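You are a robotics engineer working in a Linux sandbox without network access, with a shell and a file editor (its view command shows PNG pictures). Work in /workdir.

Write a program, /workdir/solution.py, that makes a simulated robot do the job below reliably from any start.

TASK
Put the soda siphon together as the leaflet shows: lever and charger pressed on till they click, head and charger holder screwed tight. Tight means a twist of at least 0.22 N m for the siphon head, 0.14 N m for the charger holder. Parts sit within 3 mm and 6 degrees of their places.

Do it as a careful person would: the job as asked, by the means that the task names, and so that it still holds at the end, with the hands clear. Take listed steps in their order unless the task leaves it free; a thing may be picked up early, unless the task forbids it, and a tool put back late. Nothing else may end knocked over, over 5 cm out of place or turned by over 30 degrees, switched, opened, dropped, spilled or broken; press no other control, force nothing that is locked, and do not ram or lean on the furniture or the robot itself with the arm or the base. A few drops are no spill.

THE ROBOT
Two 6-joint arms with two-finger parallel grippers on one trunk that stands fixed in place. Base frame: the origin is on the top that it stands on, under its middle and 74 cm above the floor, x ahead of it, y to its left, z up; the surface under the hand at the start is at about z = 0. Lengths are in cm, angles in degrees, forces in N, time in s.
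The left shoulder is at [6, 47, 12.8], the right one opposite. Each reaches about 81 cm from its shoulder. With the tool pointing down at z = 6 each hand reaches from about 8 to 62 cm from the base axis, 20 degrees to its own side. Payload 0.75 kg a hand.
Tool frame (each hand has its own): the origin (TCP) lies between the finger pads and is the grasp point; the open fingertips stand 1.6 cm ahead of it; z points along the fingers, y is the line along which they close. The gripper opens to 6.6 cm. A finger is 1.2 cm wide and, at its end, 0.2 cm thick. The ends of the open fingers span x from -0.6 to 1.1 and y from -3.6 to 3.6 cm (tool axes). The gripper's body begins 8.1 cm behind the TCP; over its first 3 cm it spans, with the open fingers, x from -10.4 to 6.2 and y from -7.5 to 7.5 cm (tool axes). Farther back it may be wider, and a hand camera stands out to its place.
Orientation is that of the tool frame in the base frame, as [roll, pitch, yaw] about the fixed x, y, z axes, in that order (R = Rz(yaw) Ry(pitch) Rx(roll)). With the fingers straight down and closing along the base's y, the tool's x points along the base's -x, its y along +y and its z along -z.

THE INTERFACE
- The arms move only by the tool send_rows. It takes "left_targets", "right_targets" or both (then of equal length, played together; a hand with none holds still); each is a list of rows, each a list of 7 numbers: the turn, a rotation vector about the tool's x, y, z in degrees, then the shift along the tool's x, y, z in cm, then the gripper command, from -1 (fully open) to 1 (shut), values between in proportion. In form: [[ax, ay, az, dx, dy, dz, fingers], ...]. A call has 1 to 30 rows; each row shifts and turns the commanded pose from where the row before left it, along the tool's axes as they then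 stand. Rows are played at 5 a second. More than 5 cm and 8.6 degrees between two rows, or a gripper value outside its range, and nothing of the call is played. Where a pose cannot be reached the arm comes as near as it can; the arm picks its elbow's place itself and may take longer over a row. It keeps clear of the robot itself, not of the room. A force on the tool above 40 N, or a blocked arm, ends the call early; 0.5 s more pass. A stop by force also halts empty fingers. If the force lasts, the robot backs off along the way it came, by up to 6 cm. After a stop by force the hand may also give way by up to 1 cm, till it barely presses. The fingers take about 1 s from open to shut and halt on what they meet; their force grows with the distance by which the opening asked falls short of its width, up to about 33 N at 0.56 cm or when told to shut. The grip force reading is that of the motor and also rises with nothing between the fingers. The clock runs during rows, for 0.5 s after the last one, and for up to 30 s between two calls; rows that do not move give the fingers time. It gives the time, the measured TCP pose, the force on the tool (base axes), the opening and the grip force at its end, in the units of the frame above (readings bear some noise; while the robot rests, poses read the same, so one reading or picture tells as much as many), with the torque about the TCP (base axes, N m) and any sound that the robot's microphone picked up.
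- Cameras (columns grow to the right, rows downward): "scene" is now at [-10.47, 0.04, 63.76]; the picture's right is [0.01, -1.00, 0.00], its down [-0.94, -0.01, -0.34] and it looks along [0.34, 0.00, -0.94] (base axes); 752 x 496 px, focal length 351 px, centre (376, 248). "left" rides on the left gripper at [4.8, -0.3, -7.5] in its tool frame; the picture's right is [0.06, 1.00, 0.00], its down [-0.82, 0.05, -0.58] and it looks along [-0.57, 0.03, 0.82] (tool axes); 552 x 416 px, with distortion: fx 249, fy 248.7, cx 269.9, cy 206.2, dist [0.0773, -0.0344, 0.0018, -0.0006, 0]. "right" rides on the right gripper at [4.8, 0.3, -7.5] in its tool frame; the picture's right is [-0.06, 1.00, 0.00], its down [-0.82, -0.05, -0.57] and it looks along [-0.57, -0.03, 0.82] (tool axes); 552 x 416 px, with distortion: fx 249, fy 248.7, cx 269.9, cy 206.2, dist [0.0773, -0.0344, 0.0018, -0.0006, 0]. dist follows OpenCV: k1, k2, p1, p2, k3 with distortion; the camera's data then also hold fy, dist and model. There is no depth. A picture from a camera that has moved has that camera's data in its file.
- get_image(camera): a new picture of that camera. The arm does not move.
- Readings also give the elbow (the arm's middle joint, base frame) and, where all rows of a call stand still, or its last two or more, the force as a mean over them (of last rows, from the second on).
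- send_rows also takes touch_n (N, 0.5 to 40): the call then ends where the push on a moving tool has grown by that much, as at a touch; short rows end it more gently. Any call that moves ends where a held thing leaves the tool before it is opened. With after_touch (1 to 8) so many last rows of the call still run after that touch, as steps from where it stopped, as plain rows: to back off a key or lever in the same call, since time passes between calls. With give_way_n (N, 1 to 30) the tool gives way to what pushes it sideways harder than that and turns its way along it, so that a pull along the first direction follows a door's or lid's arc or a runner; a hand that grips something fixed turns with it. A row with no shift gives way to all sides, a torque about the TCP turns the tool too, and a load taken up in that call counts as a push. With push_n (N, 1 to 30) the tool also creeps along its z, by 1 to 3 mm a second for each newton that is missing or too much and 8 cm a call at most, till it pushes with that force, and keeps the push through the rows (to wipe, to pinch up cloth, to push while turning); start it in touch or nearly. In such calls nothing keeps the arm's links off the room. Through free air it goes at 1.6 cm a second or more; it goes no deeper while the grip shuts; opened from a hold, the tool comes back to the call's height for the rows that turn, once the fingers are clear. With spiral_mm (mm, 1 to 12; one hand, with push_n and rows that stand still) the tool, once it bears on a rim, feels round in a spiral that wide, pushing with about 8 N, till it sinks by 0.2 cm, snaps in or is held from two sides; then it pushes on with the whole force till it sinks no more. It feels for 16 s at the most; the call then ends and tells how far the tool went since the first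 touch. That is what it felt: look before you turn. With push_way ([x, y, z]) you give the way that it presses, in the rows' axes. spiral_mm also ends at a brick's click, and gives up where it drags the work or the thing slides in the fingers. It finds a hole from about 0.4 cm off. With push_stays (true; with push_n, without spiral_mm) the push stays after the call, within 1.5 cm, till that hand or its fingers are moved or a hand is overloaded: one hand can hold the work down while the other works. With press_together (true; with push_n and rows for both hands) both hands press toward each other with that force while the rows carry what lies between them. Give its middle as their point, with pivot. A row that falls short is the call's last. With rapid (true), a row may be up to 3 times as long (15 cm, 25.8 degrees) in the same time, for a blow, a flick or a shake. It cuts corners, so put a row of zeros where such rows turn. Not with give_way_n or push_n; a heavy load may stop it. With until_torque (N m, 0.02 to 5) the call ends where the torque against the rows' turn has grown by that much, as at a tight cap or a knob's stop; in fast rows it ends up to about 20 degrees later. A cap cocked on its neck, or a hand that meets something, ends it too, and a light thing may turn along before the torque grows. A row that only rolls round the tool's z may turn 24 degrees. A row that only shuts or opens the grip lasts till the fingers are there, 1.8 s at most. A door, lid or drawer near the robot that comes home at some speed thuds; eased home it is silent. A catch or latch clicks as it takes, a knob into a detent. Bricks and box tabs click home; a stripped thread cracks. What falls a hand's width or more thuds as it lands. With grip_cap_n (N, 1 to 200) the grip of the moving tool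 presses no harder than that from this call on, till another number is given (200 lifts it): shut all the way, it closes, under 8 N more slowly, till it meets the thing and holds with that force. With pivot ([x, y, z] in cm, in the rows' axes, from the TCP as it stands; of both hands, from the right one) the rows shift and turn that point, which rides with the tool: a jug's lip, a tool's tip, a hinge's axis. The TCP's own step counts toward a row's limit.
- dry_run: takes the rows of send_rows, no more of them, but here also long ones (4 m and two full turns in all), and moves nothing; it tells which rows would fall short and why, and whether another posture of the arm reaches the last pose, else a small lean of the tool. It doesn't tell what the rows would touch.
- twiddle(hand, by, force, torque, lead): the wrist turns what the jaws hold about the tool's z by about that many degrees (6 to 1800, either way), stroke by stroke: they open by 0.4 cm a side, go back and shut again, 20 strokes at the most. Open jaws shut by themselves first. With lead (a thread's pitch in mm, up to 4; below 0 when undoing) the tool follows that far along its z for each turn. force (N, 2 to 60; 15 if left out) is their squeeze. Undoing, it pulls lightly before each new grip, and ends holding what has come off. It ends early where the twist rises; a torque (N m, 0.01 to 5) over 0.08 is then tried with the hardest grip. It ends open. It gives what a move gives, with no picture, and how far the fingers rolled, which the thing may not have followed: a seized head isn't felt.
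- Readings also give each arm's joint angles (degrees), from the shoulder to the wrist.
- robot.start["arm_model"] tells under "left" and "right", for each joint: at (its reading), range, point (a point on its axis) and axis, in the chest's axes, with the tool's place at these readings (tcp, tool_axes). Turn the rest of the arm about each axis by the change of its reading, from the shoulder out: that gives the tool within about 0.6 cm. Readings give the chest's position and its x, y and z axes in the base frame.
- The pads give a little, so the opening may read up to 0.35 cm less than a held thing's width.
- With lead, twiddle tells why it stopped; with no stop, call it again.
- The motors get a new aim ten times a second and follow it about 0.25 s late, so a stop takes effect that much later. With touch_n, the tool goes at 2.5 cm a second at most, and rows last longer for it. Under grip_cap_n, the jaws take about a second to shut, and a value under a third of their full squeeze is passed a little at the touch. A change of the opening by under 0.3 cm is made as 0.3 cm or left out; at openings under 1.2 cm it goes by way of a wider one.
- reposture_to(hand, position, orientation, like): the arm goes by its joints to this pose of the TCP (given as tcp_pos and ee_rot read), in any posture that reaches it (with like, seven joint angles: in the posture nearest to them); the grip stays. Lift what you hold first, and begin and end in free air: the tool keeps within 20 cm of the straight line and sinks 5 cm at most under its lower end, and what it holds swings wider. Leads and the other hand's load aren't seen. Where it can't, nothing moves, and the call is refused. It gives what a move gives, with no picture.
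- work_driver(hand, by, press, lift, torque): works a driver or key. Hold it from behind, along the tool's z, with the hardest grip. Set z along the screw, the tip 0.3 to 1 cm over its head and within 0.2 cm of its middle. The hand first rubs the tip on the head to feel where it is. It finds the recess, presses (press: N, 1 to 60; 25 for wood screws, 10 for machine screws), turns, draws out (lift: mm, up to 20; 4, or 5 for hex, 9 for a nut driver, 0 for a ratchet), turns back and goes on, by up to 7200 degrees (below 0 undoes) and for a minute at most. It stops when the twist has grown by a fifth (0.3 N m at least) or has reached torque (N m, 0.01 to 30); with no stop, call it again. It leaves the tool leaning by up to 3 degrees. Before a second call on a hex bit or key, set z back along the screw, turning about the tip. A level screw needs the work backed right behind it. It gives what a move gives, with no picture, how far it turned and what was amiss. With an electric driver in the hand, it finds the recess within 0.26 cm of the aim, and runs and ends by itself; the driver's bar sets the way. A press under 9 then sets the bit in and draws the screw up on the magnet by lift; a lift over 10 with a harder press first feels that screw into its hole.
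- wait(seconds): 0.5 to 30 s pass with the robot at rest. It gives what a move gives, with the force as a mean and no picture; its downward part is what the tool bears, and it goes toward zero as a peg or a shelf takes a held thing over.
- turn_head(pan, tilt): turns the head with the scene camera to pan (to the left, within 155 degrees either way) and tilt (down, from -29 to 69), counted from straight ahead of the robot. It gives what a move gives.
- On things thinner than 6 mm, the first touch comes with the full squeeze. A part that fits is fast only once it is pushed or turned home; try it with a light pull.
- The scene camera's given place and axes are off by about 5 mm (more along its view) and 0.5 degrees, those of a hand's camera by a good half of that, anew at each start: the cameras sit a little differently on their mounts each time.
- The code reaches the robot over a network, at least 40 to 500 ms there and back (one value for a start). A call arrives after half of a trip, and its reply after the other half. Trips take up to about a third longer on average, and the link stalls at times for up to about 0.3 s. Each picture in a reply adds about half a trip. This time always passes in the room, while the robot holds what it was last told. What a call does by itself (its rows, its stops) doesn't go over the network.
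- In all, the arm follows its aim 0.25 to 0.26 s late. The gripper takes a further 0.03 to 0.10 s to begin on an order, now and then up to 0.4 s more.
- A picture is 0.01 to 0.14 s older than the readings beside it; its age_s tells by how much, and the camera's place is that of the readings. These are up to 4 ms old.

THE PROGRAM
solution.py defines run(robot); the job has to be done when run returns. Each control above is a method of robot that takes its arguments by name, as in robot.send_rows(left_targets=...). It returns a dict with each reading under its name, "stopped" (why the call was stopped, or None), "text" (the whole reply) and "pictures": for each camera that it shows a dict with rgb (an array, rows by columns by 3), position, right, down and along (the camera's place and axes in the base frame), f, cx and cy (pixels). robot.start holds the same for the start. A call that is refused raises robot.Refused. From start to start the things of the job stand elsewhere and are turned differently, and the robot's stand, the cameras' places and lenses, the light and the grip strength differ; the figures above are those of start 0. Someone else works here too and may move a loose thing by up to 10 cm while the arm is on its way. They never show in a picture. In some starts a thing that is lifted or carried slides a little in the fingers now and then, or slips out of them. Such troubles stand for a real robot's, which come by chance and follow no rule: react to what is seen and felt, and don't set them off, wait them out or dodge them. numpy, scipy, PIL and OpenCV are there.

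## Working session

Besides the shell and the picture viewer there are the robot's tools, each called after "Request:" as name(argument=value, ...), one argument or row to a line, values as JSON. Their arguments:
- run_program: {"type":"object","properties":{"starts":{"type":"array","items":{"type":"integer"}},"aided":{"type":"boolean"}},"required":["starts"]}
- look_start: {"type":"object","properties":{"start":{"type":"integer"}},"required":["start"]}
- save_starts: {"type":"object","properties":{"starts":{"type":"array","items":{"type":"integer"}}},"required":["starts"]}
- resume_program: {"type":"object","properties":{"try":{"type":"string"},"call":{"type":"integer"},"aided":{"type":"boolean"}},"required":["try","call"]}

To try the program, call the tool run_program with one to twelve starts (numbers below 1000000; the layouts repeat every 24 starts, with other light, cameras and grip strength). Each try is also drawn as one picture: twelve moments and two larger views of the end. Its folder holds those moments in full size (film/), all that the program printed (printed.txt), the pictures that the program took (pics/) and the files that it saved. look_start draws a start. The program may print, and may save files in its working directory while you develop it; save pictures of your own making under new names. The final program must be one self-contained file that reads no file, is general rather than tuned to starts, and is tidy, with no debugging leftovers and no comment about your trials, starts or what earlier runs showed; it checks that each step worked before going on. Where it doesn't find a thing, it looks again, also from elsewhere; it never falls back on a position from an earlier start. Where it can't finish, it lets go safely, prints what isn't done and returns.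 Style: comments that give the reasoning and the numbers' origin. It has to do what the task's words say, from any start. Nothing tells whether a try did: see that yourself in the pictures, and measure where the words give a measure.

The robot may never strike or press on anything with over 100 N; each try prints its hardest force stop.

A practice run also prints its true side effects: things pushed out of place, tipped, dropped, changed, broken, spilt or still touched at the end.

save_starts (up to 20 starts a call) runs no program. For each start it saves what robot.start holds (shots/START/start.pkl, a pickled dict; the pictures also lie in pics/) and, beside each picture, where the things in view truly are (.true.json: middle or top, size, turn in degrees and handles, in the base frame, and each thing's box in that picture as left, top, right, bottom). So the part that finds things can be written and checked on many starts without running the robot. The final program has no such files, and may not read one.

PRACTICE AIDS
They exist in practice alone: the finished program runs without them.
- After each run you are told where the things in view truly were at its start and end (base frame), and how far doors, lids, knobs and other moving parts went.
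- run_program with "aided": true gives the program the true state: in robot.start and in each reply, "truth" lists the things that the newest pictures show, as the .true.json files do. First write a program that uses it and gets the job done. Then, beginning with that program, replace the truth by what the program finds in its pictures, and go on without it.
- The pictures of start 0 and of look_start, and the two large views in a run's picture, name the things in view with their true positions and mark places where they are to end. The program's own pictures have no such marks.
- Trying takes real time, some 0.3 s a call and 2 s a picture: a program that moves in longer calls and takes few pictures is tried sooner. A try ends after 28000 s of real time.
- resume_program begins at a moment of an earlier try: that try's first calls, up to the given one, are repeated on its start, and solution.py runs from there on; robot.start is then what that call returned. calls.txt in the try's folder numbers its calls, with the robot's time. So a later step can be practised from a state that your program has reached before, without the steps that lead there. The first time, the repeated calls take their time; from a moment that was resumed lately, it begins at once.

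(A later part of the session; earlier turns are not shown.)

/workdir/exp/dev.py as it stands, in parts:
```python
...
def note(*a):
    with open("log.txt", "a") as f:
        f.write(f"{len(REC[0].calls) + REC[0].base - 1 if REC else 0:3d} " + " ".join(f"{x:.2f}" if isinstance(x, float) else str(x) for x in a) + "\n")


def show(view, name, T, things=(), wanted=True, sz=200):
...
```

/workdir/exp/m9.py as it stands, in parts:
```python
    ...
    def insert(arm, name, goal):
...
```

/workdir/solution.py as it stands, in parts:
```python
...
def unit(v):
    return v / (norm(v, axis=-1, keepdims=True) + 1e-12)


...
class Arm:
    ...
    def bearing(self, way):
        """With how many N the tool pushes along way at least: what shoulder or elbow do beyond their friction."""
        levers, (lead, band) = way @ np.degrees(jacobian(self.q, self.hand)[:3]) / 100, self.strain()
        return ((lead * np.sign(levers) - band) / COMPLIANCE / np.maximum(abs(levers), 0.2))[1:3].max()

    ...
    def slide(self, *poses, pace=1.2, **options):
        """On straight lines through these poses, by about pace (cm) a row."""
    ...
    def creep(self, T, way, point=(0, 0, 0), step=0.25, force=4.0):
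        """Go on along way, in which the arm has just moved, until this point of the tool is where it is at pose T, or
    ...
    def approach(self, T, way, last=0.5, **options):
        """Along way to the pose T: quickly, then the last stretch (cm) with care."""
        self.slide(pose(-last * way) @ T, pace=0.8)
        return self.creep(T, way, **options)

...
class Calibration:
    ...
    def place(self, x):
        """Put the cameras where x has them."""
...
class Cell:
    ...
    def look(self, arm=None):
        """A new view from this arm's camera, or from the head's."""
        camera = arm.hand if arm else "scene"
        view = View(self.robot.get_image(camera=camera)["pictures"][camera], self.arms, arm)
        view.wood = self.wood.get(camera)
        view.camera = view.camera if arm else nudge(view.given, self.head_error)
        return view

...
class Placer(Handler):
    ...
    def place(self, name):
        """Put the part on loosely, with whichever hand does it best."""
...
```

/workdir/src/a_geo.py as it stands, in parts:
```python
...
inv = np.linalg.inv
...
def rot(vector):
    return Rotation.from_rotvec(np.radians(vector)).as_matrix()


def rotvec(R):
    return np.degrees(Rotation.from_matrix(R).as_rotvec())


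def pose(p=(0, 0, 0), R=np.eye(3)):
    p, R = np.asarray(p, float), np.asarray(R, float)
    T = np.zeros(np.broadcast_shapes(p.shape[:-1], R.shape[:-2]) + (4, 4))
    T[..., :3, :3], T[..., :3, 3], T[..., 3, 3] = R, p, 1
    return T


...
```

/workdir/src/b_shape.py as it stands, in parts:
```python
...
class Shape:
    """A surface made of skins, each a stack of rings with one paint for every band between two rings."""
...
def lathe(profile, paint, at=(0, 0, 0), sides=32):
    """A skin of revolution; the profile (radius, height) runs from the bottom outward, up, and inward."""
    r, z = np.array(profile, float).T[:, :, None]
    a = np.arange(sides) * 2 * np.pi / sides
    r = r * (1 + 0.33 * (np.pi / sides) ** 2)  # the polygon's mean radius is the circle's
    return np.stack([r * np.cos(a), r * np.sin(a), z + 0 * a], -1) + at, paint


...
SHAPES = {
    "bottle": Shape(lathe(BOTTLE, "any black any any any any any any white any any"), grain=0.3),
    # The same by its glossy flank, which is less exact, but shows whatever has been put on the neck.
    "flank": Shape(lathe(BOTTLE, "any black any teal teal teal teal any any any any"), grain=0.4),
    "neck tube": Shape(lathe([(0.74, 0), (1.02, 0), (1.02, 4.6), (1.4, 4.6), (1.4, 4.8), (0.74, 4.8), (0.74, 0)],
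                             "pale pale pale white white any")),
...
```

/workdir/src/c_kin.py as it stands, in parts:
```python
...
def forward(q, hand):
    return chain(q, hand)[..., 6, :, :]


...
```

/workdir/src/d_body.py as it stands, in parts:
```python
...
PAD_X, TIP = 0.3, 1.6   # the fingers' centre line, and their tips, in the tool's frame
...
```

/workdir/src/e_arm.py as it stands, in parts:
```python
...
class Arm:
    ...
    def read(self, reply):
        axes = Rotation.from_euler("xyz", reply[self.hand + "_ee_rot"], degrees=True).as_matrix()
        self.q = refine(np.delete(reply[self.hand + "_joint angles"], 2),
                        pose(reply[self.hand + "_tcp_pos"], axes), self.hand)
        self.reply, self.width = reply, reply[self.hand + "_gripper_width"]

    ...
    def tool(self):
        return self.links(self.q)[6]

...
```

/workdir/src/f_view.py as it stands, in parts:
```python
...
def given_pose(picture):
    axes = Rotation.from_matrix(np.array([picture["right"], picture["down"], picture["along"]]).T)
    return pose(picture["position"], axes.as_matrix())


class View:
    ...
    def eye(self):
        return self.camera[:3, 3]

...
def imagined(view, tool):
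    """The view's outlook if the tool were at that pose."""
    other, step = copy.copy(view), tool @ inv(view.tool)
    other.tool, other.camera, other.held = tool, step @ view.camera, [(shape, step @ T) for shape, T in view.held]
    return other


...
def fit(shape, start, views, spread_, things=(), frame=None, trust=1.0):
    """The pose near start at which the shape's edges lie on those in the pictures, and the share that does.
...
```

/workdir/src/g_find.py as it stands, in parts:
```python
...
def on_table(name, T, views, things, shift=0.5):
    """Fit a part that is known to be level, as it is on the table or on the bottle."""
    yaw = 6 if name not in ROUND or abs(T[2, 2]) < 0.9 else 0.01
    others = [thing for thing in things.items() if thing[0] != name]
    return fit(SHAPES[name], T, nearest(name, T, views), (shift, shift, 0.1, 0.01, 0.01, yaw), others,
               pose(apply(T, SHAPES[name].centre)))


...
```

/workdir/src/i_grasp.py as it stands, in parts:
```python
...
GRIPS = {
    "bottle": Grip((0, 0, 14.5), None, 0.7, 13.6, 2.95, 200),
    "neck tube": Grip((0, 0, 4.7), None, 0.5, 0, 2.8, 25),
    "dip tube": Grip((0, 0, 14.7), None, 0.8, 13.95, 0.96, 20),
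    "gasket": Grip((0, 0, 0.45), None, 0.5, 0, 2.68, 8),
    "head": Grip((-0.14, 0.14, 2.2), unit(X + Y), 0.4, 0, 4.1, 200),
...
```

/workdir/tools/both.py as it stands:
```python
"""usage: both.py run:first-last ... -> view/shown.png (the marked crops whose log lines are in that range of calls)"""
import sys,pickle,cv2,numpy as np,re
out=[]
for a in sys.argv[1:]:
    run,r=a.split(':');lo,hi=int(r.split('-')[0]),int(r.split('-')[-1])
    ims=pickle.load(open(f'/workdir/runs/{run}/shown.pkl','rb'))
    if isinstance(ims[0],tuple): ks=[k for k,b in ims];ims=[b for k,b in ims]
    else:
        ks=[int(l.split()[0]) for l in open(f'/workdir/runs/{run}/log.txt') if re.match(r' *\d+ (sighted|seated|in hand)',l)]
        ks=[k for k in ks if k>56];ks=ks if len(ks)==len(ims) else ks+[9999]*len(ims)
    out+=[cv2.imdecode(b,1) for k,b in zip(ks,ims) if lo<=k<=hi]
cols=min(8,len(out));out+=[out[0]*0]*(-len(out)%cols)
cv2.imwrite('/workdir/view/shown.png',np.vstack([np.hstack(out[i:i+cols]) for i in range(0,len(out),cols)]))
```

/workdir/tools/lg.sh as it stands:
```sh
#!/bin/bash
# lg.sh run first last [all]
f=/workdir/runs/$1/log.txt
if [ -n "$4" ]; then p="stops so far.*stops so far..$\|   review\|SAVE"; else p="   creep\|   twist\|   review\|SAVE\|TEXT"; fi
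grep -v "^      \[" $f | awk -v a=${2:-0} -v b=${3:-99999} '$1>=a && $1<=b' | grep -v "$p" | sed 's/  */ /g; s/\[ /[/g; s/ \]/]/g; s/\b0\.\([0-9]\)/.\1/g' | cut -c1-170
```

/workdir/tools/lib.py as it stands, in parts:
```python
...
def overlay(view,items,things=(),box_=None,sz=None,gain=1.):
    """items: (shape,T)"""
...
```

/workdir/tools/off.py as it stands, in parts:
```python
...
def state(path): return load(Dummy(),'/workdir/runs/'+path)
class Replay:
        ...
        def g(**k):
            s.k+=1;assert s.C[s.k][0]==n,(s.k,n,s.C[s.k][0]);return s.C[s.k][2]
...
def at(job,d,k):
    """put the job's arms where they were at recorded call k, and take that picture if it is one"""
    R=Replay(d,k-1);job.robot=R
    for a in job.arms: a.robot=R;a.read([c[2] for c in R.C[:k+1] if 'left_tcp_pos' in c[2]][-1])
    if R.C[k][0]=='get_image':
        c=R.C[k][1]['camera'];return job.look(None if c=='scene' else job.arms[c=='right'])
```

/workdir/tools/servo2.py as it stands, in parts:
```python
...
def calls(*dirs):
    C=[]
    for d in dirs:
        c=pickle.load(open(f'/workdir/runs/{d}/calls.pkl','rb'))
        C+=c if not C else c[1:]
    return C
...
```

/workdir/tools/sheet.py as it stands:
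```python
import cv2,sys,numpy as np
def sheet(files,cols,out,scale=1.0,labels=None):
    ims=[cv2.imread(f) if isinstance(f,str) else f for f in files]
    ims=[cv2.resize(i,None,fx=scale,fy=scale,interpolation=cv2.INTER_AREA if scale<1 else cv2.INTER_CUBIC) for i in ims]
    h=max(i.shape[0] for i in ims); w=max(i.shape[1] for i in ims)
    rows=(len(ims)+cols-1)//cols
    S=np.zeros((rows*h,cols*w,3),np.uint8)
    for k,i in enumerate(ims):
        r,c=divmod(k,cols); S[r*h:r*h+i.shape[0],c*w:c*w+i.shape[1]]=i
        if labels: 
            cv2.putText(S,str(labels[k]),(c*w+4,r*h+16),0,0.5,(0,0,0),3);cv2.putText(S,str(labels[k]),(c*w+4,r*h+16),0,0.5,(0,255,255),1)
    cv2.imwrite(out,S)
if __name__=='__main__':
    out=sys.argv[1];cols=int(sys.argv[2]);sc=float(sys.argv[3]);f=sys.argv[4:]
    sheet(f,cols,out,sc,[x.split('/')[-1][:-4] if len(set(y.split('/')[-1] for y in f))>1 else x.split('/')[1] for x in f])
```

```bash
cd /workdir; export OMP_NUM_THREADS=1 OPENBLAS_NUM_THREADS=1; cat tools/off.py; cat tools/t_neck.py; cat tools/t_tilt.py; cat tools/lib.py
```

```text
import sys;sys.path.insert(0,'/workdir/tools')
from lib import *
_n,_s=note,show
exec(open('/workdir/exp/dev.py').read());note,show=_n,_s
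class Dummy: pass
def state(path): return load(Dummy(),'/workdir/runs/'+path)
class Replay:
    """gives back the recorded replies in order"""
    class Refused(Exception): pass
    def __init__(s,d,first=0):
        s.C=pickle.load(open(f'/workdir/runs/{d}/calls.pkl','rb'));s.k=first;s.start=s.C[first][2]
    def __getattr__(s,n):
        def g(**k):
            s.k+=1;assert s.C[s.k][0]==n,(s.k,n,s.C[s.k][0]);return s.C[s.k][2]
        return g
def at(job,d,k):
    """put the job's arms where they were at recorded call k, and take that picture if it is one"""
    R=Replay(d,k-1);job.robot=R
    for a in job.arms: a.robot=R;a.read([c[2] for c in R.C[:k+1] if 'left_tcp_pos' in c[2]][-1])
    if R.C[k][0]=='get_image':
        c=R.C[k][1]['camera'];return job.look(None if c=='scene' else job.arms[c=='right'])
import sys;sys.path.insert(0,'/workdir/tools')
from off import *
def resurvey(d):
    """the survey anew from the recorded pictures"""
    R=Replay(d);job=Job(R);old=state(f'{d}/state_11_0.pkl')
    Arm.travel=lambda *a,**k:None
    pics=[k for k in range(1,60) if R.C[k][0]=='get_image'];seq=iter(pics)
    def look(arm=None):
        k=next(seq);R.k=k-1
        for a in job.arms: a.read([c[2] for c in R.C[:k+1] if 'left_tcp_pos' in c[2]][-1])
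        return Cell.look(job,arm)
    def tour(arm): return [look(arm) for k in pics if R.C[k][1]['camera']==arm.hand and k<pics[[R.C[j][1]['camera'] for j in pics].index('scene',1)]]
    job.look,job.tour=look,tour;R.turn_head=lambda **k:None
    job.survey();del job.look,job.tour
    return job,old,R
if __name__=='__main__':
    d='041_start59';job,old,R=resurvey(d)
    for a,b in zip(job.arms,old.arms): print(a.errors[:12],'\n',b.errors[:12])
    arm=job.arms[0];V={k:at(job,d,k) for k in(83,85,93,95,97,99,124)}
    N=on_table('neck tube',job.things['neck tube'],[V[83],V[85]],job.things,.4)[0];arm.read(R.C[90][2]);load=squared(GRIPS['neck tube'],inv(arm.tool)@N)
    vs=[imagined(V[k],V[99].tool) for k in(93,95,97,99)];fr=V[99].tool@pose((.3,0,1.1))
    T,s=fit(SHAPES['neck tube'],V[99].tool@load,vs,(0.15, 0.07, 0.12, 0.7, 1.3, 0.7),(),fr,.25);print('in hand',s,gap(inv(fr)@V[99].tool@load,inv(fr)@T));l2=inv(V[99].tool)@T
    B=state(f'{d}/state_10_0.pkl').things['bottle'];B[2,3]=0
    for k in(95,97,99): V[k].held=[(SHAPES['neck tube'],V[k].tool@l2)]
    for zs in(.1,.3):
        B2,s=fit(SHAPES['bottle'],B,[V[k] for k in(95,97,99)],(.5,.5,zs,.01,.01,.01));print('bottle',s,B2[:3,3])
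    for k in(97,99): print('  single',gap(B2,fit(SHAPES['bottle'],B2,[V[k]],(.3,.3,.01,.01,.01,.01))[0])[:3])
    for k in(103,104,105,106,107,111,112,113,114,115):
        arm.read(R.C[k][2]);ax=rot(heading(arm.tool[:3,1])*Z)@rot(-90*Z);print(k,ax.T@((arm.tool@l2)[:3,3]-B2[:3,3]-15.4*Z),'%.1f'%arm.bearing(-Z))
import sys;sys.path.insert(0,'/workdir/tools')
from off import *
ims=[]
for d,k in (('043_start133',68),('042_start128',92),('043_start138',88),('043_start131',93)):
    job=state(f'{d}/state_11_0.pkl');v=at(job,d,k);g=GRIPS['neck tube']
    L=open(f'/workdir/runs/{d}/log.txt').read()
    z=np.array(re.findall(r'take neck tube.*\] \[(.*?)\]',L)[0].split(),float);a=np.degrees(np.arctan2(-z[0],-z[2]))
    fr=v.tool@pose((PAD_X,0,TIP-g.depth));T0=fr@pose(R=rot(180*Y)@rot(a*Y))@pose(-4.7*Z)
    T1,s1=fit(SHAPES['neck tube'],T0,[v],(.15,.1,.15,.01,1.5,.01),(),fr)
    T2,s2=fit(SHAPES['neck tube'],T0,[v],(.15,.1,.15,2,1.5,2),(),fr)
    print(d,v.arm.hand,v.arm.width,s1,gap(inv(fr)@T0,inv(fr)@T1),s2,gap(inv(fr)@T0,inv(fr)@T2))
    ims+=[overlay(v,[(SHAPES['neck tube'],T)],sz=400) for T in (T1,T2)]
cv2.imwrite('/workdir/view/p.png',np.vstack([np.hstack(ims[::2]),np.hstack(ims[1::2])]))
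import sys,pickle,json,glob,time,os
_R='/workdir/'
for _f in sorted(glob.glob(_R+'src/*.py')): exec(compile(open(_f).read(),_f,'exec'))
def note(*a):pass
def show(*a,**k):pass
sys.path.insert(0,_R+'tools')
from sheet import sheet
np.set_printoptions(precision=2,suppress=True,linewidth=200)
def overlay(view,items,things=(),box_=None,sz=None,gain=1.):
    """items: (shape,T)"""
    O=[view.outline(s,T,things) for s,T in items]
    H,W=view.rgb.shape[:2];A=np.array([[1.,0,0],[0,1,0]]);size=(W,H)
    if sz:
        u=np.concatenate([view.project(apply(T,s.mid[::7])) for s,T in items]);lo=np.clip(u.min(0),0,[W,H]);hi=np.clip(u.max(0),0,[W,H]);c=(lo+hi)/2;k=sz/((hi-lo).max()*1.15+24)
        A=np.array([[k,0,sz/2-k*c[0]],[0,k,sz/2-k*c[1]]]);size=(sz,sz)
    im=cv2.warpAffine(view.rgb[...,::-1],A,size,flags=cv2.INTER_CUBIC);im=(255*(im/255)**(1/gain)).astype(np.uint8)
    for P,u,n,l,p in O:
        if not len(u): continue
        off,sure=view.edges(u,n,p,1.5)
        for q,g in zip(u@A[:,:2].T+A[:,2],sure*ramp(abs(off),1.6,.6)): cv2.circle(im,tuple((q*16).astype(int)),14,(0,255,0) if g>.4 else (255,0,255),-1,cv2.LINE_AA,4)
    return im
```

```bash
cd /workdir; for r in 041_start59 043_start133 043_start138; do echo $r; n=$(grep "grip neck" runs/$r/log.txt | head -1 | awk '{print $1}'); tools/lg.sh $r $((n-10)) $((n+90)) | head -24 | cut -c1-130; done
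```

```text
041_start59
 81 take neck tube 2.35 left [34.23 -10.15 123.78 7.32 66.18 -82.89] [0. -0. -1.] (0, 0, 4.7)
 83 sighted neck tube .90 [.02 -.06 -.06 -0. 0. 0.]
 85 sighted neck tube .87 [.01 0. .02 -0. 0. 0.]
 85 sighted neck tube .90 [-0. -0. -.01 -0. 0. 0.]
 91 grip neck tube 2.58 9.70
 93 in hand neck tube .81 .81 .81 [-.15 .2 -.06 -1.22 -1.21 .01] [0. .01 -.01 -.09 -.07 .03]
 95 in hand neck tube .79 .74 .74 [-0. 0. .01 -.02 .05 0.] [0. .01 0. -.13 .01 .03]
 95 vantages [[2.5, 5.0, -2.5], [.0, -2.5, .0]] [291.98 292.69]
 97 in hand neck tube .80 .77 .77 [-0. 0. -0. -0. -.02 -0.] [-0. .01 -.01 -.1 -.13 .02]
 99 in hand neck tube .79 .73 .73 [0. -0. -0. -.01 -.03 -0.] [.01 .01 -.01 -.15 -.02 .03]
100 sighted bottle .64 [-.03 -.01 -.08 0. 0. -0.]
107 lowered neck tube [0. 0.] 4.03 [.02 .16] [-.39 -.26 -.07]
115 lowered neck tube [0. 0.] 4.20 [-.06 .1] [-1.36 -.08 -.11]
123 lowered neck tube [.02 0.] 3.38 [.02 -.11] [.06 -.12 .01]
124 in hand neck tube .60 .06 .63 [0. -0. 0. .05 .07 -0.] [-.91 -.17 -.76 1.81 -9.48 .35]
132 lowered neck tube [.02 0.] 4.05 [.02 .07] [-.68 .05 -.61]
139 lowered neck tube [-.02 -.04] 4.01 [-.03 .05] [-.23 .02 -.52]
147 lowered neck tube [.06 -.04] 4.03 [.1 -.02] [-.8 .12 -.55]
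154 lowered neck tube [-.04 -.06] 3.98 [-.08 .01] [-0. -.2 -.47]
162 lowered neck tube [-0. -.08] 3.98 [-0. -.08] [-.35 .23 -.48]
171 lowered neck tube [-.14 -.06] 3.59 [-.19 .01] [-.45 -.36 -.74]
172 in hand neck tube .44 .24 .61 [.03 -.06 -.03 .67 .23 .13] [.65 -.01 -.7 .19 3.84 .02]
178 lowered neck tube [-.14 -.06] 4.39 [-.09 .04] [-.27 -.35 -.2]
043_start133
 58 sighted neck tube .90 [.03 .05 -.11 -0. 0. 0.]
 60 sighted neck tube .79 [.01 .03 -.04 -0. 0. 0.]
 60 sighted neck tube .86 [-.03 -.01 -.05 -0. -0. 0.]
 66 grip neck tube 2.66 22.30
 68 in hand neck tube .73 .78 .80 [-.15 .21 -.25 -2.23 -1.07 -.03] [.03 .03 -.05 -.33 -.02 .03]
 70 in hand neck tube .75 .73 .77 [.02 0. -.01 -.03 .09 .01] [.03 .03 -.04 -.33 .01 -.06]
 70 vantages [[.0, 2.5, .0], [.0, -2.5, .0]] [266.8 298.98]
 72 in hand neck tube .75 .72 .77 [.01 0. -.01 -.02 -0. -0.] [.02 .02 -.07 -.33 -.38 -.03]
 74 in hand neck tube .76 .78 .77 [-0. 0. -0. -.02 -.05 0.] [.01 .02 -.05 -.28 -.26 -.05]
 75 sighted bottle .58 [.07 .11 .15 -0. -0. 0.]
 84 lowered neck tube [0. 0.] 4.22 [.01 .02] [-1.31 -.34 -.04]
 93 lowered neck tube [-.06 -.04] 4.43 [-.1 -.03] [-1.25 -.05 .05]
 99 lowered neck tube [.06 -.04] 4.21 [.09 0.] [.03 .12 -.22]
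105 lowered neck tube [.02 -.08] 4.40 [.01 -.07] [-.25 -.13 .18]
114 lowered neck tube [-.1 .08] 4.42 [-.14 .09] [-1.64 -.06 -.11]
120 lowered neck tube [.2 -0.] 4.11 [.15 .19] [0. .18 -.14]
126 lowered neck tube [-.2 -.02] 4.32 [-.08 .05] [-.02 -.09 -.02]
135 lowered neck tube [.12 .1] 4.33 [.07 .09] [-1.14 -.1 -.31]
135 SETBACK the neck tube does not go in
141 STEP place neck tube 286.30
143 in hand neck tube .69 .60 .67 [-0. -.02 0. .27 .04 -.01] [.14 -.14 -.11 1.6 1.21 .02]
143 vantages [[.0, 2.5, .0], [.0, -2.5, .0]] [302.19 296.22]
145 in hand neck tube .61 .66 .75 [.06 -.11 -.02 1.3 .69 .03] [.08 -.04 -.1 .46 .41 -0.]
147 in hand neck tube .70 .74 .76 [.07 -.05 -.04 .61 .65 -.01] [.01 -.01 -.06 .06 -.12 -.02]
043_start138
 76 take neck tube 3.98 right [73.59 18.72 91.31 18.89 61.56 -69.91] [-.38 0. -.92] (0, 0, 4.7)
 79 sighted neck tube .70 [.02 -.01 -.09 0. 0. 0.]
 81 sighted neck tube .73 [-.03 .05 -.06 0. 0. 0.]
 81 sighted neck tube .73 [-.02 .02 -.03 0. 0. 0.]
 86 grip neck tube 2.64 22.50
 88 in hand neck tube .73 .74 .74 [.03 -.15 -.05 1.21 -1.9 -.44] [0. -0. -.03 .12 -.27 -.01]
 90 in hand neck tube .75 .75 .76 [0. 0. 0. -.03 .09 .02] [0. -0. -.02 .12 -.22 -.01]
 90 vantages [[.0, 2.5, .0], [.0, -2.5, .0]] [229.61 232.94]
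 92 in hand neck tube .77 .78 .79 [0. 0. 0. -0. .05 0.] [0. -.01 -.02 .14 -.29 -.02]
 94 in hand neck tube .77 .75 .78 [0. 0. 0. -.01 .02 .01] [0. -.01 -.02 .13 -.3 -.01]
 95 sighted bottle .74 [.09 -.08 -.16 0. -0. 0.]
107 lowered neck tube [0. 0.] 4.25 [.03 -.06] [2.24 -.17 -.07]
113 lowered neck tube [-.06 .02] 4.18 [.25 -.04] [.72 -.24 -.04]
119 lowered neck tube [-.06 .02] 4.31 [.27 -.04] [.85 -.06 -.03]
125 lowered neck tube [-.06 .02] 4.35 [.24 .01] [.9 -.02 -.34]
131 lowered neck tube [-.06 .02] 4.32 [.13 -.05] [.56 .01 -.33]
139 lowered neck tube [-.06 .02] 4.38 [-.03 .01] [1.09 -.13 -.2]
145 lowered neck tube [-.06 .02] 4.32 [.14 -.05] [.95 -.1 -.21]
151 lowered neck tube [-.06 .02] 4.31 [.11 -.01] [.98 -.06 -.29]
151 SETBACK the neck tube does not go in
155 STEP place neck tube 372.50
158 in hand neck tube .62 .19 .61 [0. 0. .02 -.07 .22 .03] [1.28 .27 -.77 -2.45 19.52 1.85]
158 vantages [[.0, 2.5, .0], [.0, -5.0, -2.5]] [231.28 193.74]
160 in hand neck tube .67 .67 .68 [.01 .01 -.01 -.23 .1 .07] [.01 0. -.01 -.14 .07 -.12]
```

```bash
cd /workdir; export OMP_NUM_THREADS=1 OPENBLAS_NUM_THREADS=1; cat > tools/t_mouth.py <<'E'
import sys;sys.path.insert(0,'/workdir/tools')
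from off import *
MOUTH=Shape(lathe([(1.41,15.0),(1.41,15.4),(1.13,15.4),(1.13,15.0)],"any white any"),grain=.15)
def lineup(d):
    """views of the first line-up of the neck tube, the bottle as first fitted, and the load"""
    L=open(f'/workdir/runs/{d}/log.txt').read().split('\n')
    i=[n for n,l in enumerate(L) if 'grip neck' in l][0];j=[n for n,l in enumerate(L) if 'sighted bottle' in l and n>i][0]
    ks=[int(l.split()[0]) for l in L[i:j] if 'in hand neck' in l]
    job=state(f'{d}/state_11_0.pkl');g=GRIPS['neck tube']
    z=np.array(re.findall(r'take neck tube.*\] \[(.*?)\]','\n'.join(L[:i]))[-1].split(),float);a=np.degrees(np.arctan2(-z[0],-z[2]))
    V=[at(job,d,k) for k in ks]
    load=pose((PAD_X,0,TIP-g.depth))@pose(R=rot(180*Y)@rot(a*Y))@pose(-4.7*Z)
    B=job.things['bottle'].copy()
    m=re.findall(r'move bottle \S+ \[(.*?)\]','\n'.join(L[:i]))
    if m: B=pose(np.array(m[-1].split(),float))
    return job,V,ks,load,B
if __name__=='__main__':
    rows=[]
    for d in sys.argv[1:]:
        job,V,ks,load,B=lineup(d)
        vs=[imagined(v,V[-1].tool) for v in V];fr=V[-1].tool@pose((PAD_X,0,1.1))
        T,s=fit(SHAPES['neck tube'],V[-1].tool@load,vs,(0.15, 0.1, 0.12, 1.5, 1.3, 0.7),(),fr,.25);l2=inv(V[-1].tool)@T
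        for v in V: v.held=[(SHAPES['neck tube'],v.tool@l2)]
        B2,s2=on_table('bottle',B,V[1:],{},.4)
        print(d,ks,'%.2f %.2f'%(s,s2),B2[:3,3])
        rows.append(np.hstack([overlay(v,[(MOUTH,B2)],sz=300) for v in V[1:]]+[np.zeros((300,300*(4-len(V)),3),np.uint8)]))
    cv2.imwrite('/workdir/view/p.png',np.vstack(rows))
E
python3 tools/t_mouth.py 043_start133 043_start131 043_start138 042_start127
```

```text
043_start133 [68, 70, 72, 74] 0.79 0.58 [11.35  3.93  0.17]
043_start131 [93, 95, 97, 99] 0.67 0.64 [ 3.48 13.39  0.05]
043_start138 [88, 90, 92, 94] 0.78 0.72 [10.82  7.3  -0.01]
042_start127 [92, 94, 96, 98] 0.79 0.61 [8.29 7.12 0.09]
```

View /workdir/view/p.png

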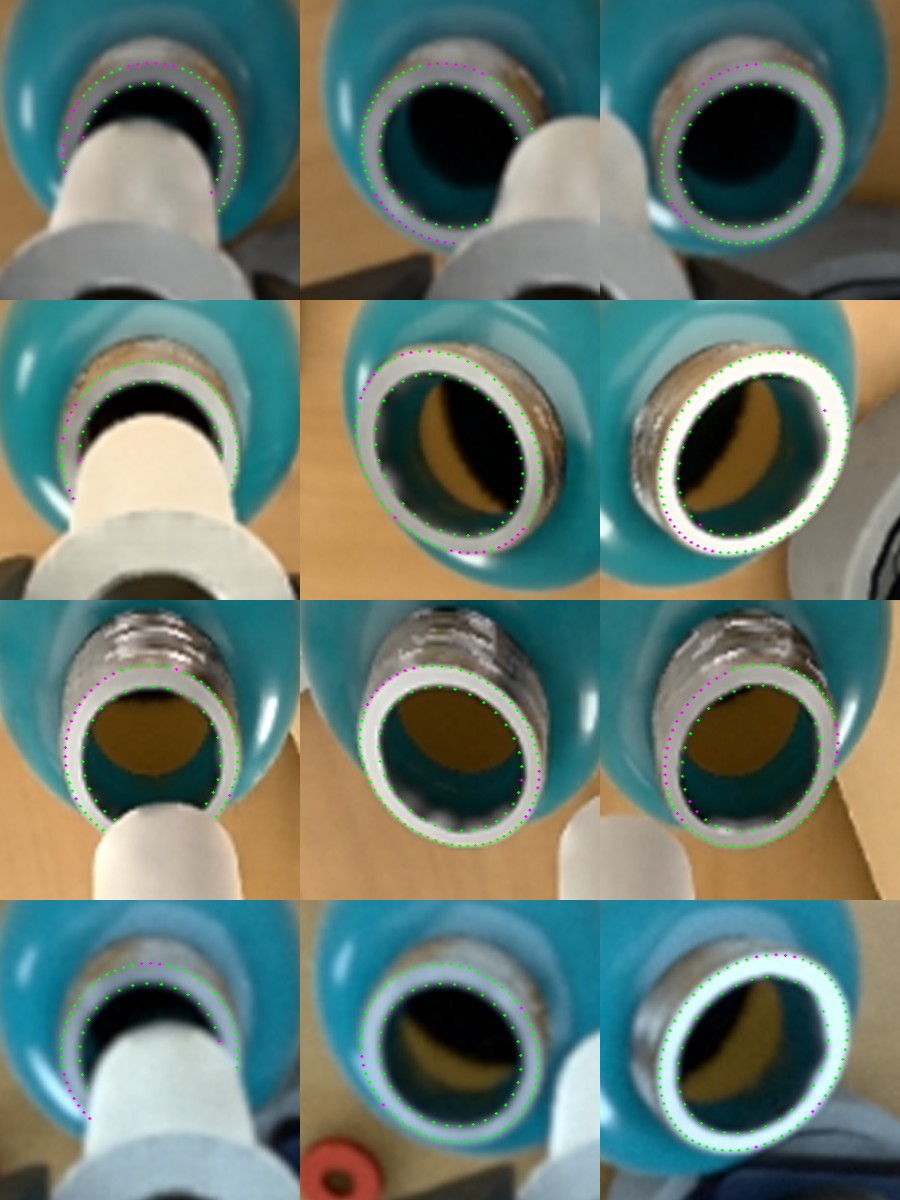

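```bash
cd /workdir; cat > exp/m10.py <<'E'


def main(robot):
    job = load(robot, "/workdir/runs/043_startNNN/state_11_0.pkl")

    def insert(arm, name, goal):
        side = unit(arm.tool[:3, 1] * (1, 1, 0)); axes = np.array([np.cross(side, Z), side])

        def measure(tag):
            view = job.look(arm)
            frame = view.tool @ pose((PAD_X, 0, TIP - arm.grasp.depth))
            T, share = fit(SHAPES[name], view.tool @ arm.load[1], [view], (0.1, 0.07, 0.1, 2, 3, 1), frame=frame)
            view.held = [(SHAPES[name], T)]
            B, s2 = fit(SHAPES["bottle"], job.things["bottle"], [view], (0.3, 0.3, 0.02, .01, .01, .01))
            P = view.tool @ arm.load[1]
            note("MEAS", tag, "tube", share, axes @ (T - P)[:3, 3], (T - P)[2, 3], "bottle", s2, axes @ (B - job.things["bottle"])[:3, 3],
                 "model", axes @ (P - goal)[:3, 3], (P - goal)[2, 3], "seen", axes @ (T - B)[:3, 3], arm.bearing(-Z))
            show(view, name, T); show(view, "bottle", B)
        measure("top")
        arm.slide(pose(6.1 * Z) @ goal @ inv(arm.load[1]))
        measure("1.5")
        arm.approach(pose(4.85 * Z) @ goal @ inv(arm.load[1]), -Z, 0.3, point=arm.load[1][:3, 3])
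        measure("0.25")
        for k in range(2):
            arm.creep(pose(3.7 * Z) @ goal @ inv(arm.load[1]), -Z, point=arm.load[1][:3, 3], step=0.15, force=1.0)
            measure("landed")
            arm.slide(pose(6.1 * Z) @ goal @ inv(arm.load[1]))
            measure("up")
            arm.approach(pose(4.85 * Z) @ goal @ inv(arm.load[1]), -Z, 0.3, point=arm.load[1][:3, 3])
            measure("0.25")
        raise SystemError
    job.insert = insert
    job.place("neck tube")
E
sed 's/NNN/133/' exp/m10.py > exp/m.py; cat tools/build.sh; tools/build.sh exp/dev.py exp/m.py; tail -3 solution.py
```

```text
#!/bin/bash
# usage: build.sh [extra files]
cd /workdir; cat src/*.py "$@" > solution.py; python3 -m py_compile solution.py && wc -l solution.py
2324 solution.py
        raise SystemError
    job.insert = insert
    job.place("neck tube")
```

Request:
resume_program(
  try="043_start133",
  call=55,
)

```text
start 133: the program ran to its end; ended at 225 s after 50 calls; force stops 0; side effects: siphon neck is still touched; picture: runs/045_start133/film.png
truly, at the start (base frame, cm): soda siphon bottle middle [12.0, 3.6, 7.7], turned -117.0 degrees; neck tube middle [3.6, 27.0, 2.4], turned 149.0 degrees; dip tube middle [20.7, 24.2, 8.2], turned -83.0 degrees; gasket middle [19.1, -7.1, 0.4], turned -10.0 degrees; siphon head middle [15.3, -21.8, 2.8], turned 134.0 degrees; siphon lever middle [4.9, -10.9, 0.9], turned -5.0 degrees; soda charger middle [9.0, -10.7, 0.9], turned -86.0 degrees; charger holder middle [3.5, -25.7, 1.4], turned -10.0 degrees; leaflet middle [42.7, -0.3, 13.3], turned -94.0 degrees; drying block middle [20.7, 24.2, 1.5], turned -83.0 degrees; leaflet middle [65.1, -4.0, 13.3], turned 90.0 degrees
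truly, at the end (base frame, cm): soda siphon bottle middle [12.0, 3.6, 7.7], turned -117.0 degrees; neck tube middle [12.3, 3.7, 18.2], turned 149.0 degrees; dip tube middle [20.7, 24.2, 8.2], turned -83.0 degrees; gasket middle [19.1, -7.1, 0.4], turned -10.0 degrees; siphon head middle [15.3, -21.8, 2.8], turned 134.0 degrees; siphon lever middle [4.9, -10.9, 0.9], turned -5.0 degrees; soda charger middle [9.0, -10.7, 0.9], turned -86.0 degrees; charger holder middle [3.5, -25.7, 1.4], turned -10.0 degrees; drying block middle [20.7, 24.2, 1.5], turned -83.0 degrees; leaflet middle [42.7, -0.3, 13.3], turned -94.0 degrees
Traceback (most recent call last):
  File "solution.py", line 2286, in run
    main(robot)
    ~~~~^^^^^^^
  File "solution.py", line 2324, in main
    job.place("neck tube")
    ~~~~~~~~~^^^^^^^^^^^^^
  File "solution.py", line 1988, in place
    self.insert(arm, name, goal)
    ~~~~~~~~~~~^^^^^^^^^^^^^^^^^
  File "solution.py", line 2322, in insert
    raise SystemError
SystemError
```

```bash
cd /workdir; export OMP_NUM_THREADS=1 OPENBLAS_NUM_THREADS=1; tools/lg.sh 045_start133 66 999 all | grep "MEAS\|in hand\|creep" | cut -c1-150; python3 tools/both.py 045_start133:70-200
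```

```text
 68 in hand neck tube .78 .78 .78 [-.12 .18 -.12 -1.9 -.79 -.01] [.01 .01 -.02 -.18 -.05 .03]
 70 in hand neck tube .76 .72 .74 [0. -.01 -.01 .08 -.15 -.01] [.01 .02 -.02 -.22 -.03 .02]
 72 in hand neck tube .76 .74 .76 [0. -0. -0. -.01 -.04 -0.] [.01 .02 -.04 -.25 -.19 .01]
 74 in hand neck tube .77 .78 .79 [-0. 0. -0. -.01 -.02 0.] [.01 .02 -.02 -.27 -.05 .02]
 76 MEAS top tube .78 [-0. .02] .03 bottle .55 [-0. -.02] model [-.22 -2.89] 6.89 seen [-.22 -2.85] -2.16
 78 MEAS 1.5 tube .72 [-.02 .02] .02 bottle .42 [-.01 .01] model [-.17 -.17] 5.91 seen [-.18 -.16] -.16
 80 MEAS .25 tube .66 [.01 .04] .01 bottle .34 [-.03 .01] model [-.17 -.19] 4.92 seen [-.12 -.16] -.44
 81 creep [.12 .07 -1.14] .00 [-.23 -.01 .12] -.21
 82 creep [.11 .02 -1.09] .01 [-.29 -.02 .07] -.20
 83 creep [.07 .01 -.87] .00 [-.35 -.01 .06] -.47
 84 creep [.04 -.02 -.75] .00 [-.41 -0. .04] .12
 85 creep [-.07 .03 -.67] .00 [-.27 -.03 .08] .26
 86 creep [-.06 .04 -.67] .07 [-.07 .01 .1] 6.36
 87 MEAS landed tube .63 [.07 .07] -.01 bottle .30 [-.03 .02] model [-.19 -.17] 4.39 seen [-.09 -.13] 6.38
 89 MEAS up tube .73 [-.03 .03] .02 bottle .43 [-.01 -.01] model [-.17 -.23] 6.00 seen [-.18 -.2] .04
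 91 creep [.06 -.03 -0.] .00 [-.36 -.03 .12] .16
 92 MEAS .25 tube .68 [-.01 .04] .02 bottle .41 [-.01 0.] model [-.07 -.21] 4.86 seen [-.07 -.17] .16
 93 creep [.13 -.01 -1.12] .03 [-.39 -.01 .12] -1.44
 94 creep [.11 .04 -1.02] .00 [-.43 -.05 .11] -.40
 95 creep [.1 .13 -.94] .00 [-.18 -.03 .12] .11
 96 creep [.03 .05 -.59] .00 [-.39 -.06 .09] .16
 97 creep [.06 .06 -.45] .00 [-.38 -.12 .15] 6.34
 98 creep [.06 .07 -.45] .07 [-.35 -.13 .3] 5.84
 99 MEAS landed tube .61 [-0. -.32] .01 bottle .36 [-.02 .03] model [-.09 -.13] 4.18 seen [-.08 -.48] 5.86
101 MEAS up tube .74 [-.01 .03] .02 bottle .44 [.02 -.01] model [-.17 -.22] 5.99 seen [-.21 -.19] -7.05
103 creep [.05 -.01 -.15] .00 [-.34 -.06 -.05] -.67
104 creep [-.03 -.01 .04] .00 [-.15 -.19 -.08] -1.20
105 MEAS .25 tube .66 [.01 .04] .02 bottle .36 [-.01 0.] model [-.16 -.22] 4.83 seen [-.13 -.18] -1.18
```

View /workdir/view/shown.png

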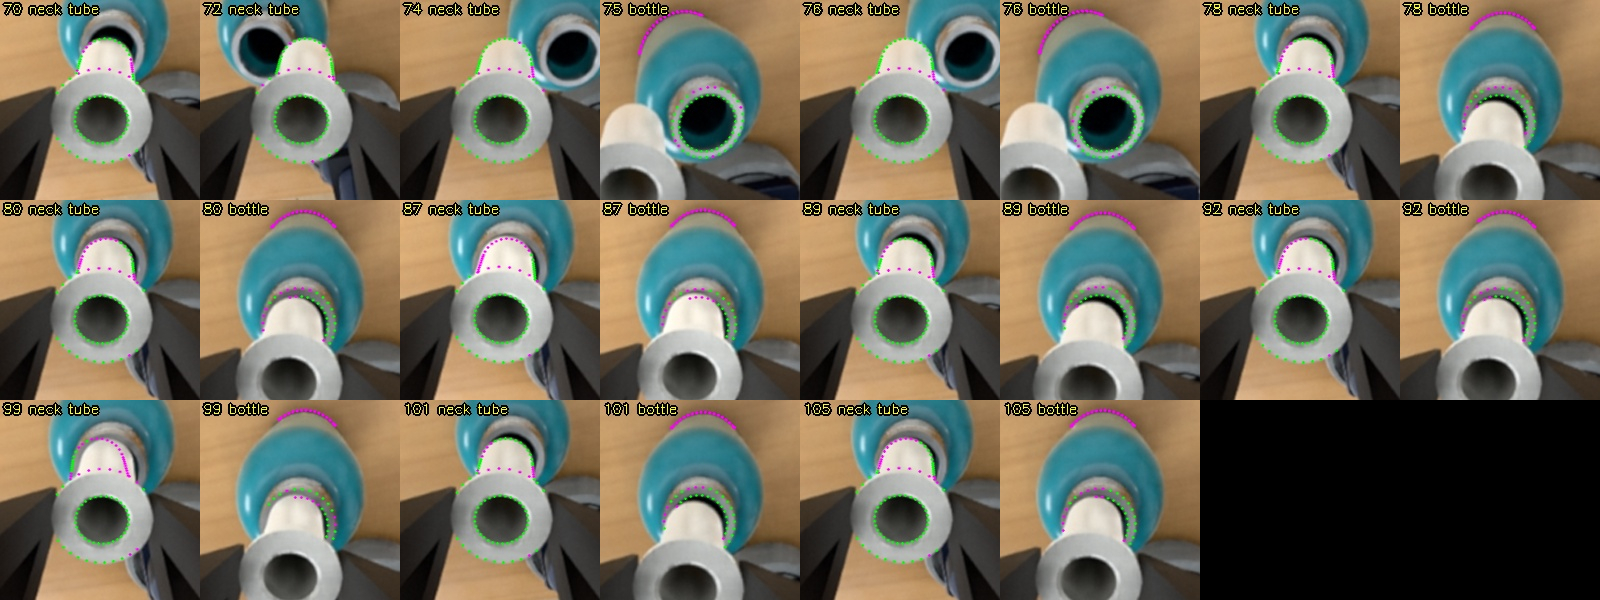

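```bash
cd /workdir; export OMP_NUM_THREADS=1 OPENBLAS_NUM_THREADS=1; cat > tools/t_mount.py <<'E'
import sys;sys.path.insert(0,'/workdir/tools')
from off import *
for d in sys.argv[1:]:
    job=state(f'{d}/state_11_0.pkl');C=pickle.load(open(f'/workdir/runs/{d}/calls.pkl','rb'))
    for arm in job.arms:
        G=[]
        for k,c in enumerate(C):
            if c[0]=='get_image' and c[1]['camera']==arm.hand and k>0:
                arm.read([c[2] for c in C[:k] if 'left_tcp_pos' in c[2]][-1]);A=forward(arm.q,arm.hand)
                B=given_pose(c[2]['pictures'][arm.hand])@inv(arm.mount)
                D=inv(A)@B;G.append(np.r_[D[:3,3],rotvec(D[:3,:3])])
        G=np.array(G)
        if len(G): print(d,arm.hand,len(G),np.median(G,0),G.std(0))
E
python3 tools/t_mount.py 043_start13{0,1,3,7,8} 041_start59 041_start16; sed -n '/^def refine/,/^def [a-z]/p' src/c_kin.py
```

```text
043_start130 left 129 [ 0.07 -0.   -0.02  0.   -0.06 -0.01] [0.09 0.11 0.04 0.04 0.04 0.02]
043_start130 right 88 [ 0.06  0.01 -0.01 -0.01  0.01 -0.02] [0.06 0.07 0.03 0.02 0.03 0.03]
043_start131 left 83 [ 0.07  0.1  -0.   -0.04 -0.11 -0.01] [0.06 0.07 0.03 0.07 0.06 0.04]
043_start131 right 26 [-0.04  0.13 -0.06 -0.1  -0.05  0.01] [0.05 0.06 0.03 0.07 0.04 0.03]
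043_start133 left 75 [ 0.15  0.   -0.03 -0.08 -0.04 -0.  ] [0.08 0.09 0.04 0.05 0.07 0.03]
043_start133 right 36 [ 0.08 -0.01 -0.01 -0.05  0.07  0.03] [0.06 0.05 0.05 0.05 0.08 0.03]
043_start137 left 18 [-0.02 -0.16 -0.03  0.02 -0.   -0.  ] [0.08 0.09 0.08 0.02 0.03 0.02]
043_start137 right 90 [ 0.02 -0.07 -0.02 -0.    0.01  0.  ] [0.05 0.04 0.03 0.02 0.03 0.03]
043_start138 left 24 [ 0.06  0.06  0.   -0.05 -0.04 -0.02] [0.08 0.1  0.02 0.08 0.08 0.06]
043_start138 right 25 [-0.02  0.12 -0.03 -0.08  0.12 -0.01] [0.06 0.07 0.03 0.05 0.06 0.06]
041_start59 left 89 [ 0.03 -0.12 -0.04 -0.04 -0.03 -0.  ] [0.1  0.11 0.04 0.03 0.03 0.02]
041_start59 right 26 [ 0.07 -0.02 -0.02 -0.04  0.03 -0.04] [0.06 0.05 0.04 0.03 0.04 0.02]
041_start16 left 65 [ 0.08 -0.07  0.    0.05 -0.01 -0.03] [0.08 0.1  0.03 0.03 0.03 0.06]
041_start16 right 36 [ 0.07 -0.02 -0.02  0.    0.04  0.02] [0.03 0.06 0.02 0.05 0.04 0.03]
def refine(q, T, hand):
    """Joint angles near q (read to 0.1 degree) that agree with the finer reading T of the tool's pose."""
    weight = np.r_[[100] * 3, [20] * 3]
    A = np.r_[weight[:, None] * jacobian(q, hand), 25 * np.eye(6)]
    return q + np.linalg.lstsq(A, np.r_[weight * gap(forward(q, hand), T), np.zeros(6)], rcond=None)[0]


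def aimed(azimuth, tilt, roll=0):
```

```bash
cd /workdir; export OMP_NUM_THREADS=1 OPENBLAS_NUM_THREADS=1; cat > tools/t_mount2.py <<'E'
import sys;sys.path.insert(0,'/workdir/tools')
from off import *
np.set_printoptions(precision=3)
for d in sys.argv[1:]:
    job=state(f'{d}/state_11_0.pkl');C=pickle.load(open(f'/workdir/runs/{d}/calls.pkl','rb'))
    for arm in job.arms:
        h=arm.hand;R=[]
        for k,c in enumerate(C):
            if (c[0]=='get_image' and c[1]['camera']==h) or k==0:
                r=[c[2] for c in C[:k+1] if 'left_tcp_pos' in c[2]][-1]
                T=pose(r[h+'_tcp_pos'],Rotation.from_euler('xyz',r[h+'_ee_rot'],degrees=True).as_matrix())
                F=forward(np.delete(r[h+'_joint angles'],2),h);P=given_pose(c[2]['pictures'][h])
                R.append((T,F,P))
        T,F,P=map(np.array,zip(*R))
        def res(A,B,name):
            # B = A + R_A*m + w
            M=np.concatenate([A[:,:3,:3],np.tile(np.eye(3),(len(A),1,1))],2).reshape(-1,6);y=(B-A)[:,:3,3].ravel()
            x=np.linalg.lstsq(M[:,:3],y,rcond=None)[0];e=(y-M[:,:3]@x).reshape(-1,3)
            x2=np.linalg.lstsq(M,y,rcond=None)[0];e2=(y-M@x2).reshape(-1,3)
            print(d,h,name,x,e.std(0),'first',e[0],'| world',x2[3:],e2.std(0))
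        res(F,T,'F->T');res(T,P,'T->P');res(F,P,'F->P')
print(C[60][0],[k for k in C[60][2]],C[58][0],list(C[58][2]),{k:v for k,v in list(C[58][2]['pictures'].values())[0].items() if k!='rgb'})
E
python3 tools/t_mount2.py 043_start130 043_start133
```

```text
043_start130 left F->T [ 0.004  0.009 -0.032] [0.027 0.021 0.032] first [0.01  0.075 0.024] | world [-0.009  0.038  0.007] [0.024 0.02  0.032]
043_start130 left T->P [ 4.763 -0.229 -7.479] [0.036 0.047 0.02 ] first [ 0.097  0.037 -0.028] | world [ 0.108  0.103 -0.062] [0.015 0.018 0.016]
043_start130 left F->P [ 4.773 -0.224 -7.507] [0.044 0.052 0.038] first [ 0.113  0.11  -0.001] | world [ 0.099  0.143 -0.058] [0.023 0.018 0.033]
043_start130 right F->T [ 0.001 -0.008 -0.022] [0.03  0.017 0.028] first [-0.024 -0.027  0.022] | world [-0.008 -0.04  -0.002] [0.028 0.017 0.028]
043_start130 right T->P [ 4.754  0.261 -7.513] [0.023 0.024 0.017] first [ 0.064 -0.026 -0.015] | world [ 0.077 -0.048 -0.029] [0.018 0.015 0.016]
043_start130 right F->P [ 4.759  0.258 -7.531] [0.029 0.028 0.032] first [ 0.045 -0.062  0.011] | world [ 0.07  -0.087 -0.031] [0.024 0.017 0.029]
043_start133 left F->T [ 0.016  0.004 -0.04 ] [0.028 0.023 0.032] first [0.032 0.073 0.001] | world [-0.005  0.037  0.015] [0.027 0.019 0.032]
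043_start133 left T->P [ 4.807 -0.216 -7.491] [0.051 0.054 0.027] first [ 0.112  0.039 -0.039] | world [ 0.091  0.116 -0.053] [0.016 0.016 0.017]
043_start133 left F->P [ 4.828 -0.215 -7.527] [0.056 0.065 0.041] first [ 0.152  0.1   -0.034] | world [ 0.086  0.153 -0.038] [0.024 0.017 0.029]
043_start133 right F->T [-0.    -0.015 -0.036] [0.028 0.024 0.034] first [-0.001 -0.078  0.031] | world [-0.008 -0.043  0.01 ] [0.026 0.023 0.032]
043_start133 right T->P [ 4.745  0.248 -7.535] [0.031 0.025 0.018] first [ 0.071  0.019 -0.025] | world [ 0.079 -0.04  -0.021] [0.014 0.017 0.016]
043_start133 right F->P [ 4.752  0.237 -7.567] [0.038 0.029 0.037] first [ 0.064 -0.06   0.003] | world [ 0.071 -0.084 -0.01 ] [0.021 0.02  0.031]
get_image ['stopped', 'text', 'taken', 'pictures'] get_image ['stopped', 'text', 'taken', 'pictures'] {'position': array([ 6.83, 25.99, 18.89]), 'right': array([-0.179, -0.983,  0.049]), 'down': array([-0.772,  0.171,  0.612]), 'along': array([-0.61 ,  0.072, -0.789]), 'f': 249.0, 'cx': 269.9, 'cy': 206.2, 'fy': 248.7, 'dist': array([ 0.077, -0.034,  0.002, -0.001,  0.   ]), 'model': 'radial', 'age_s': 0.031}
```

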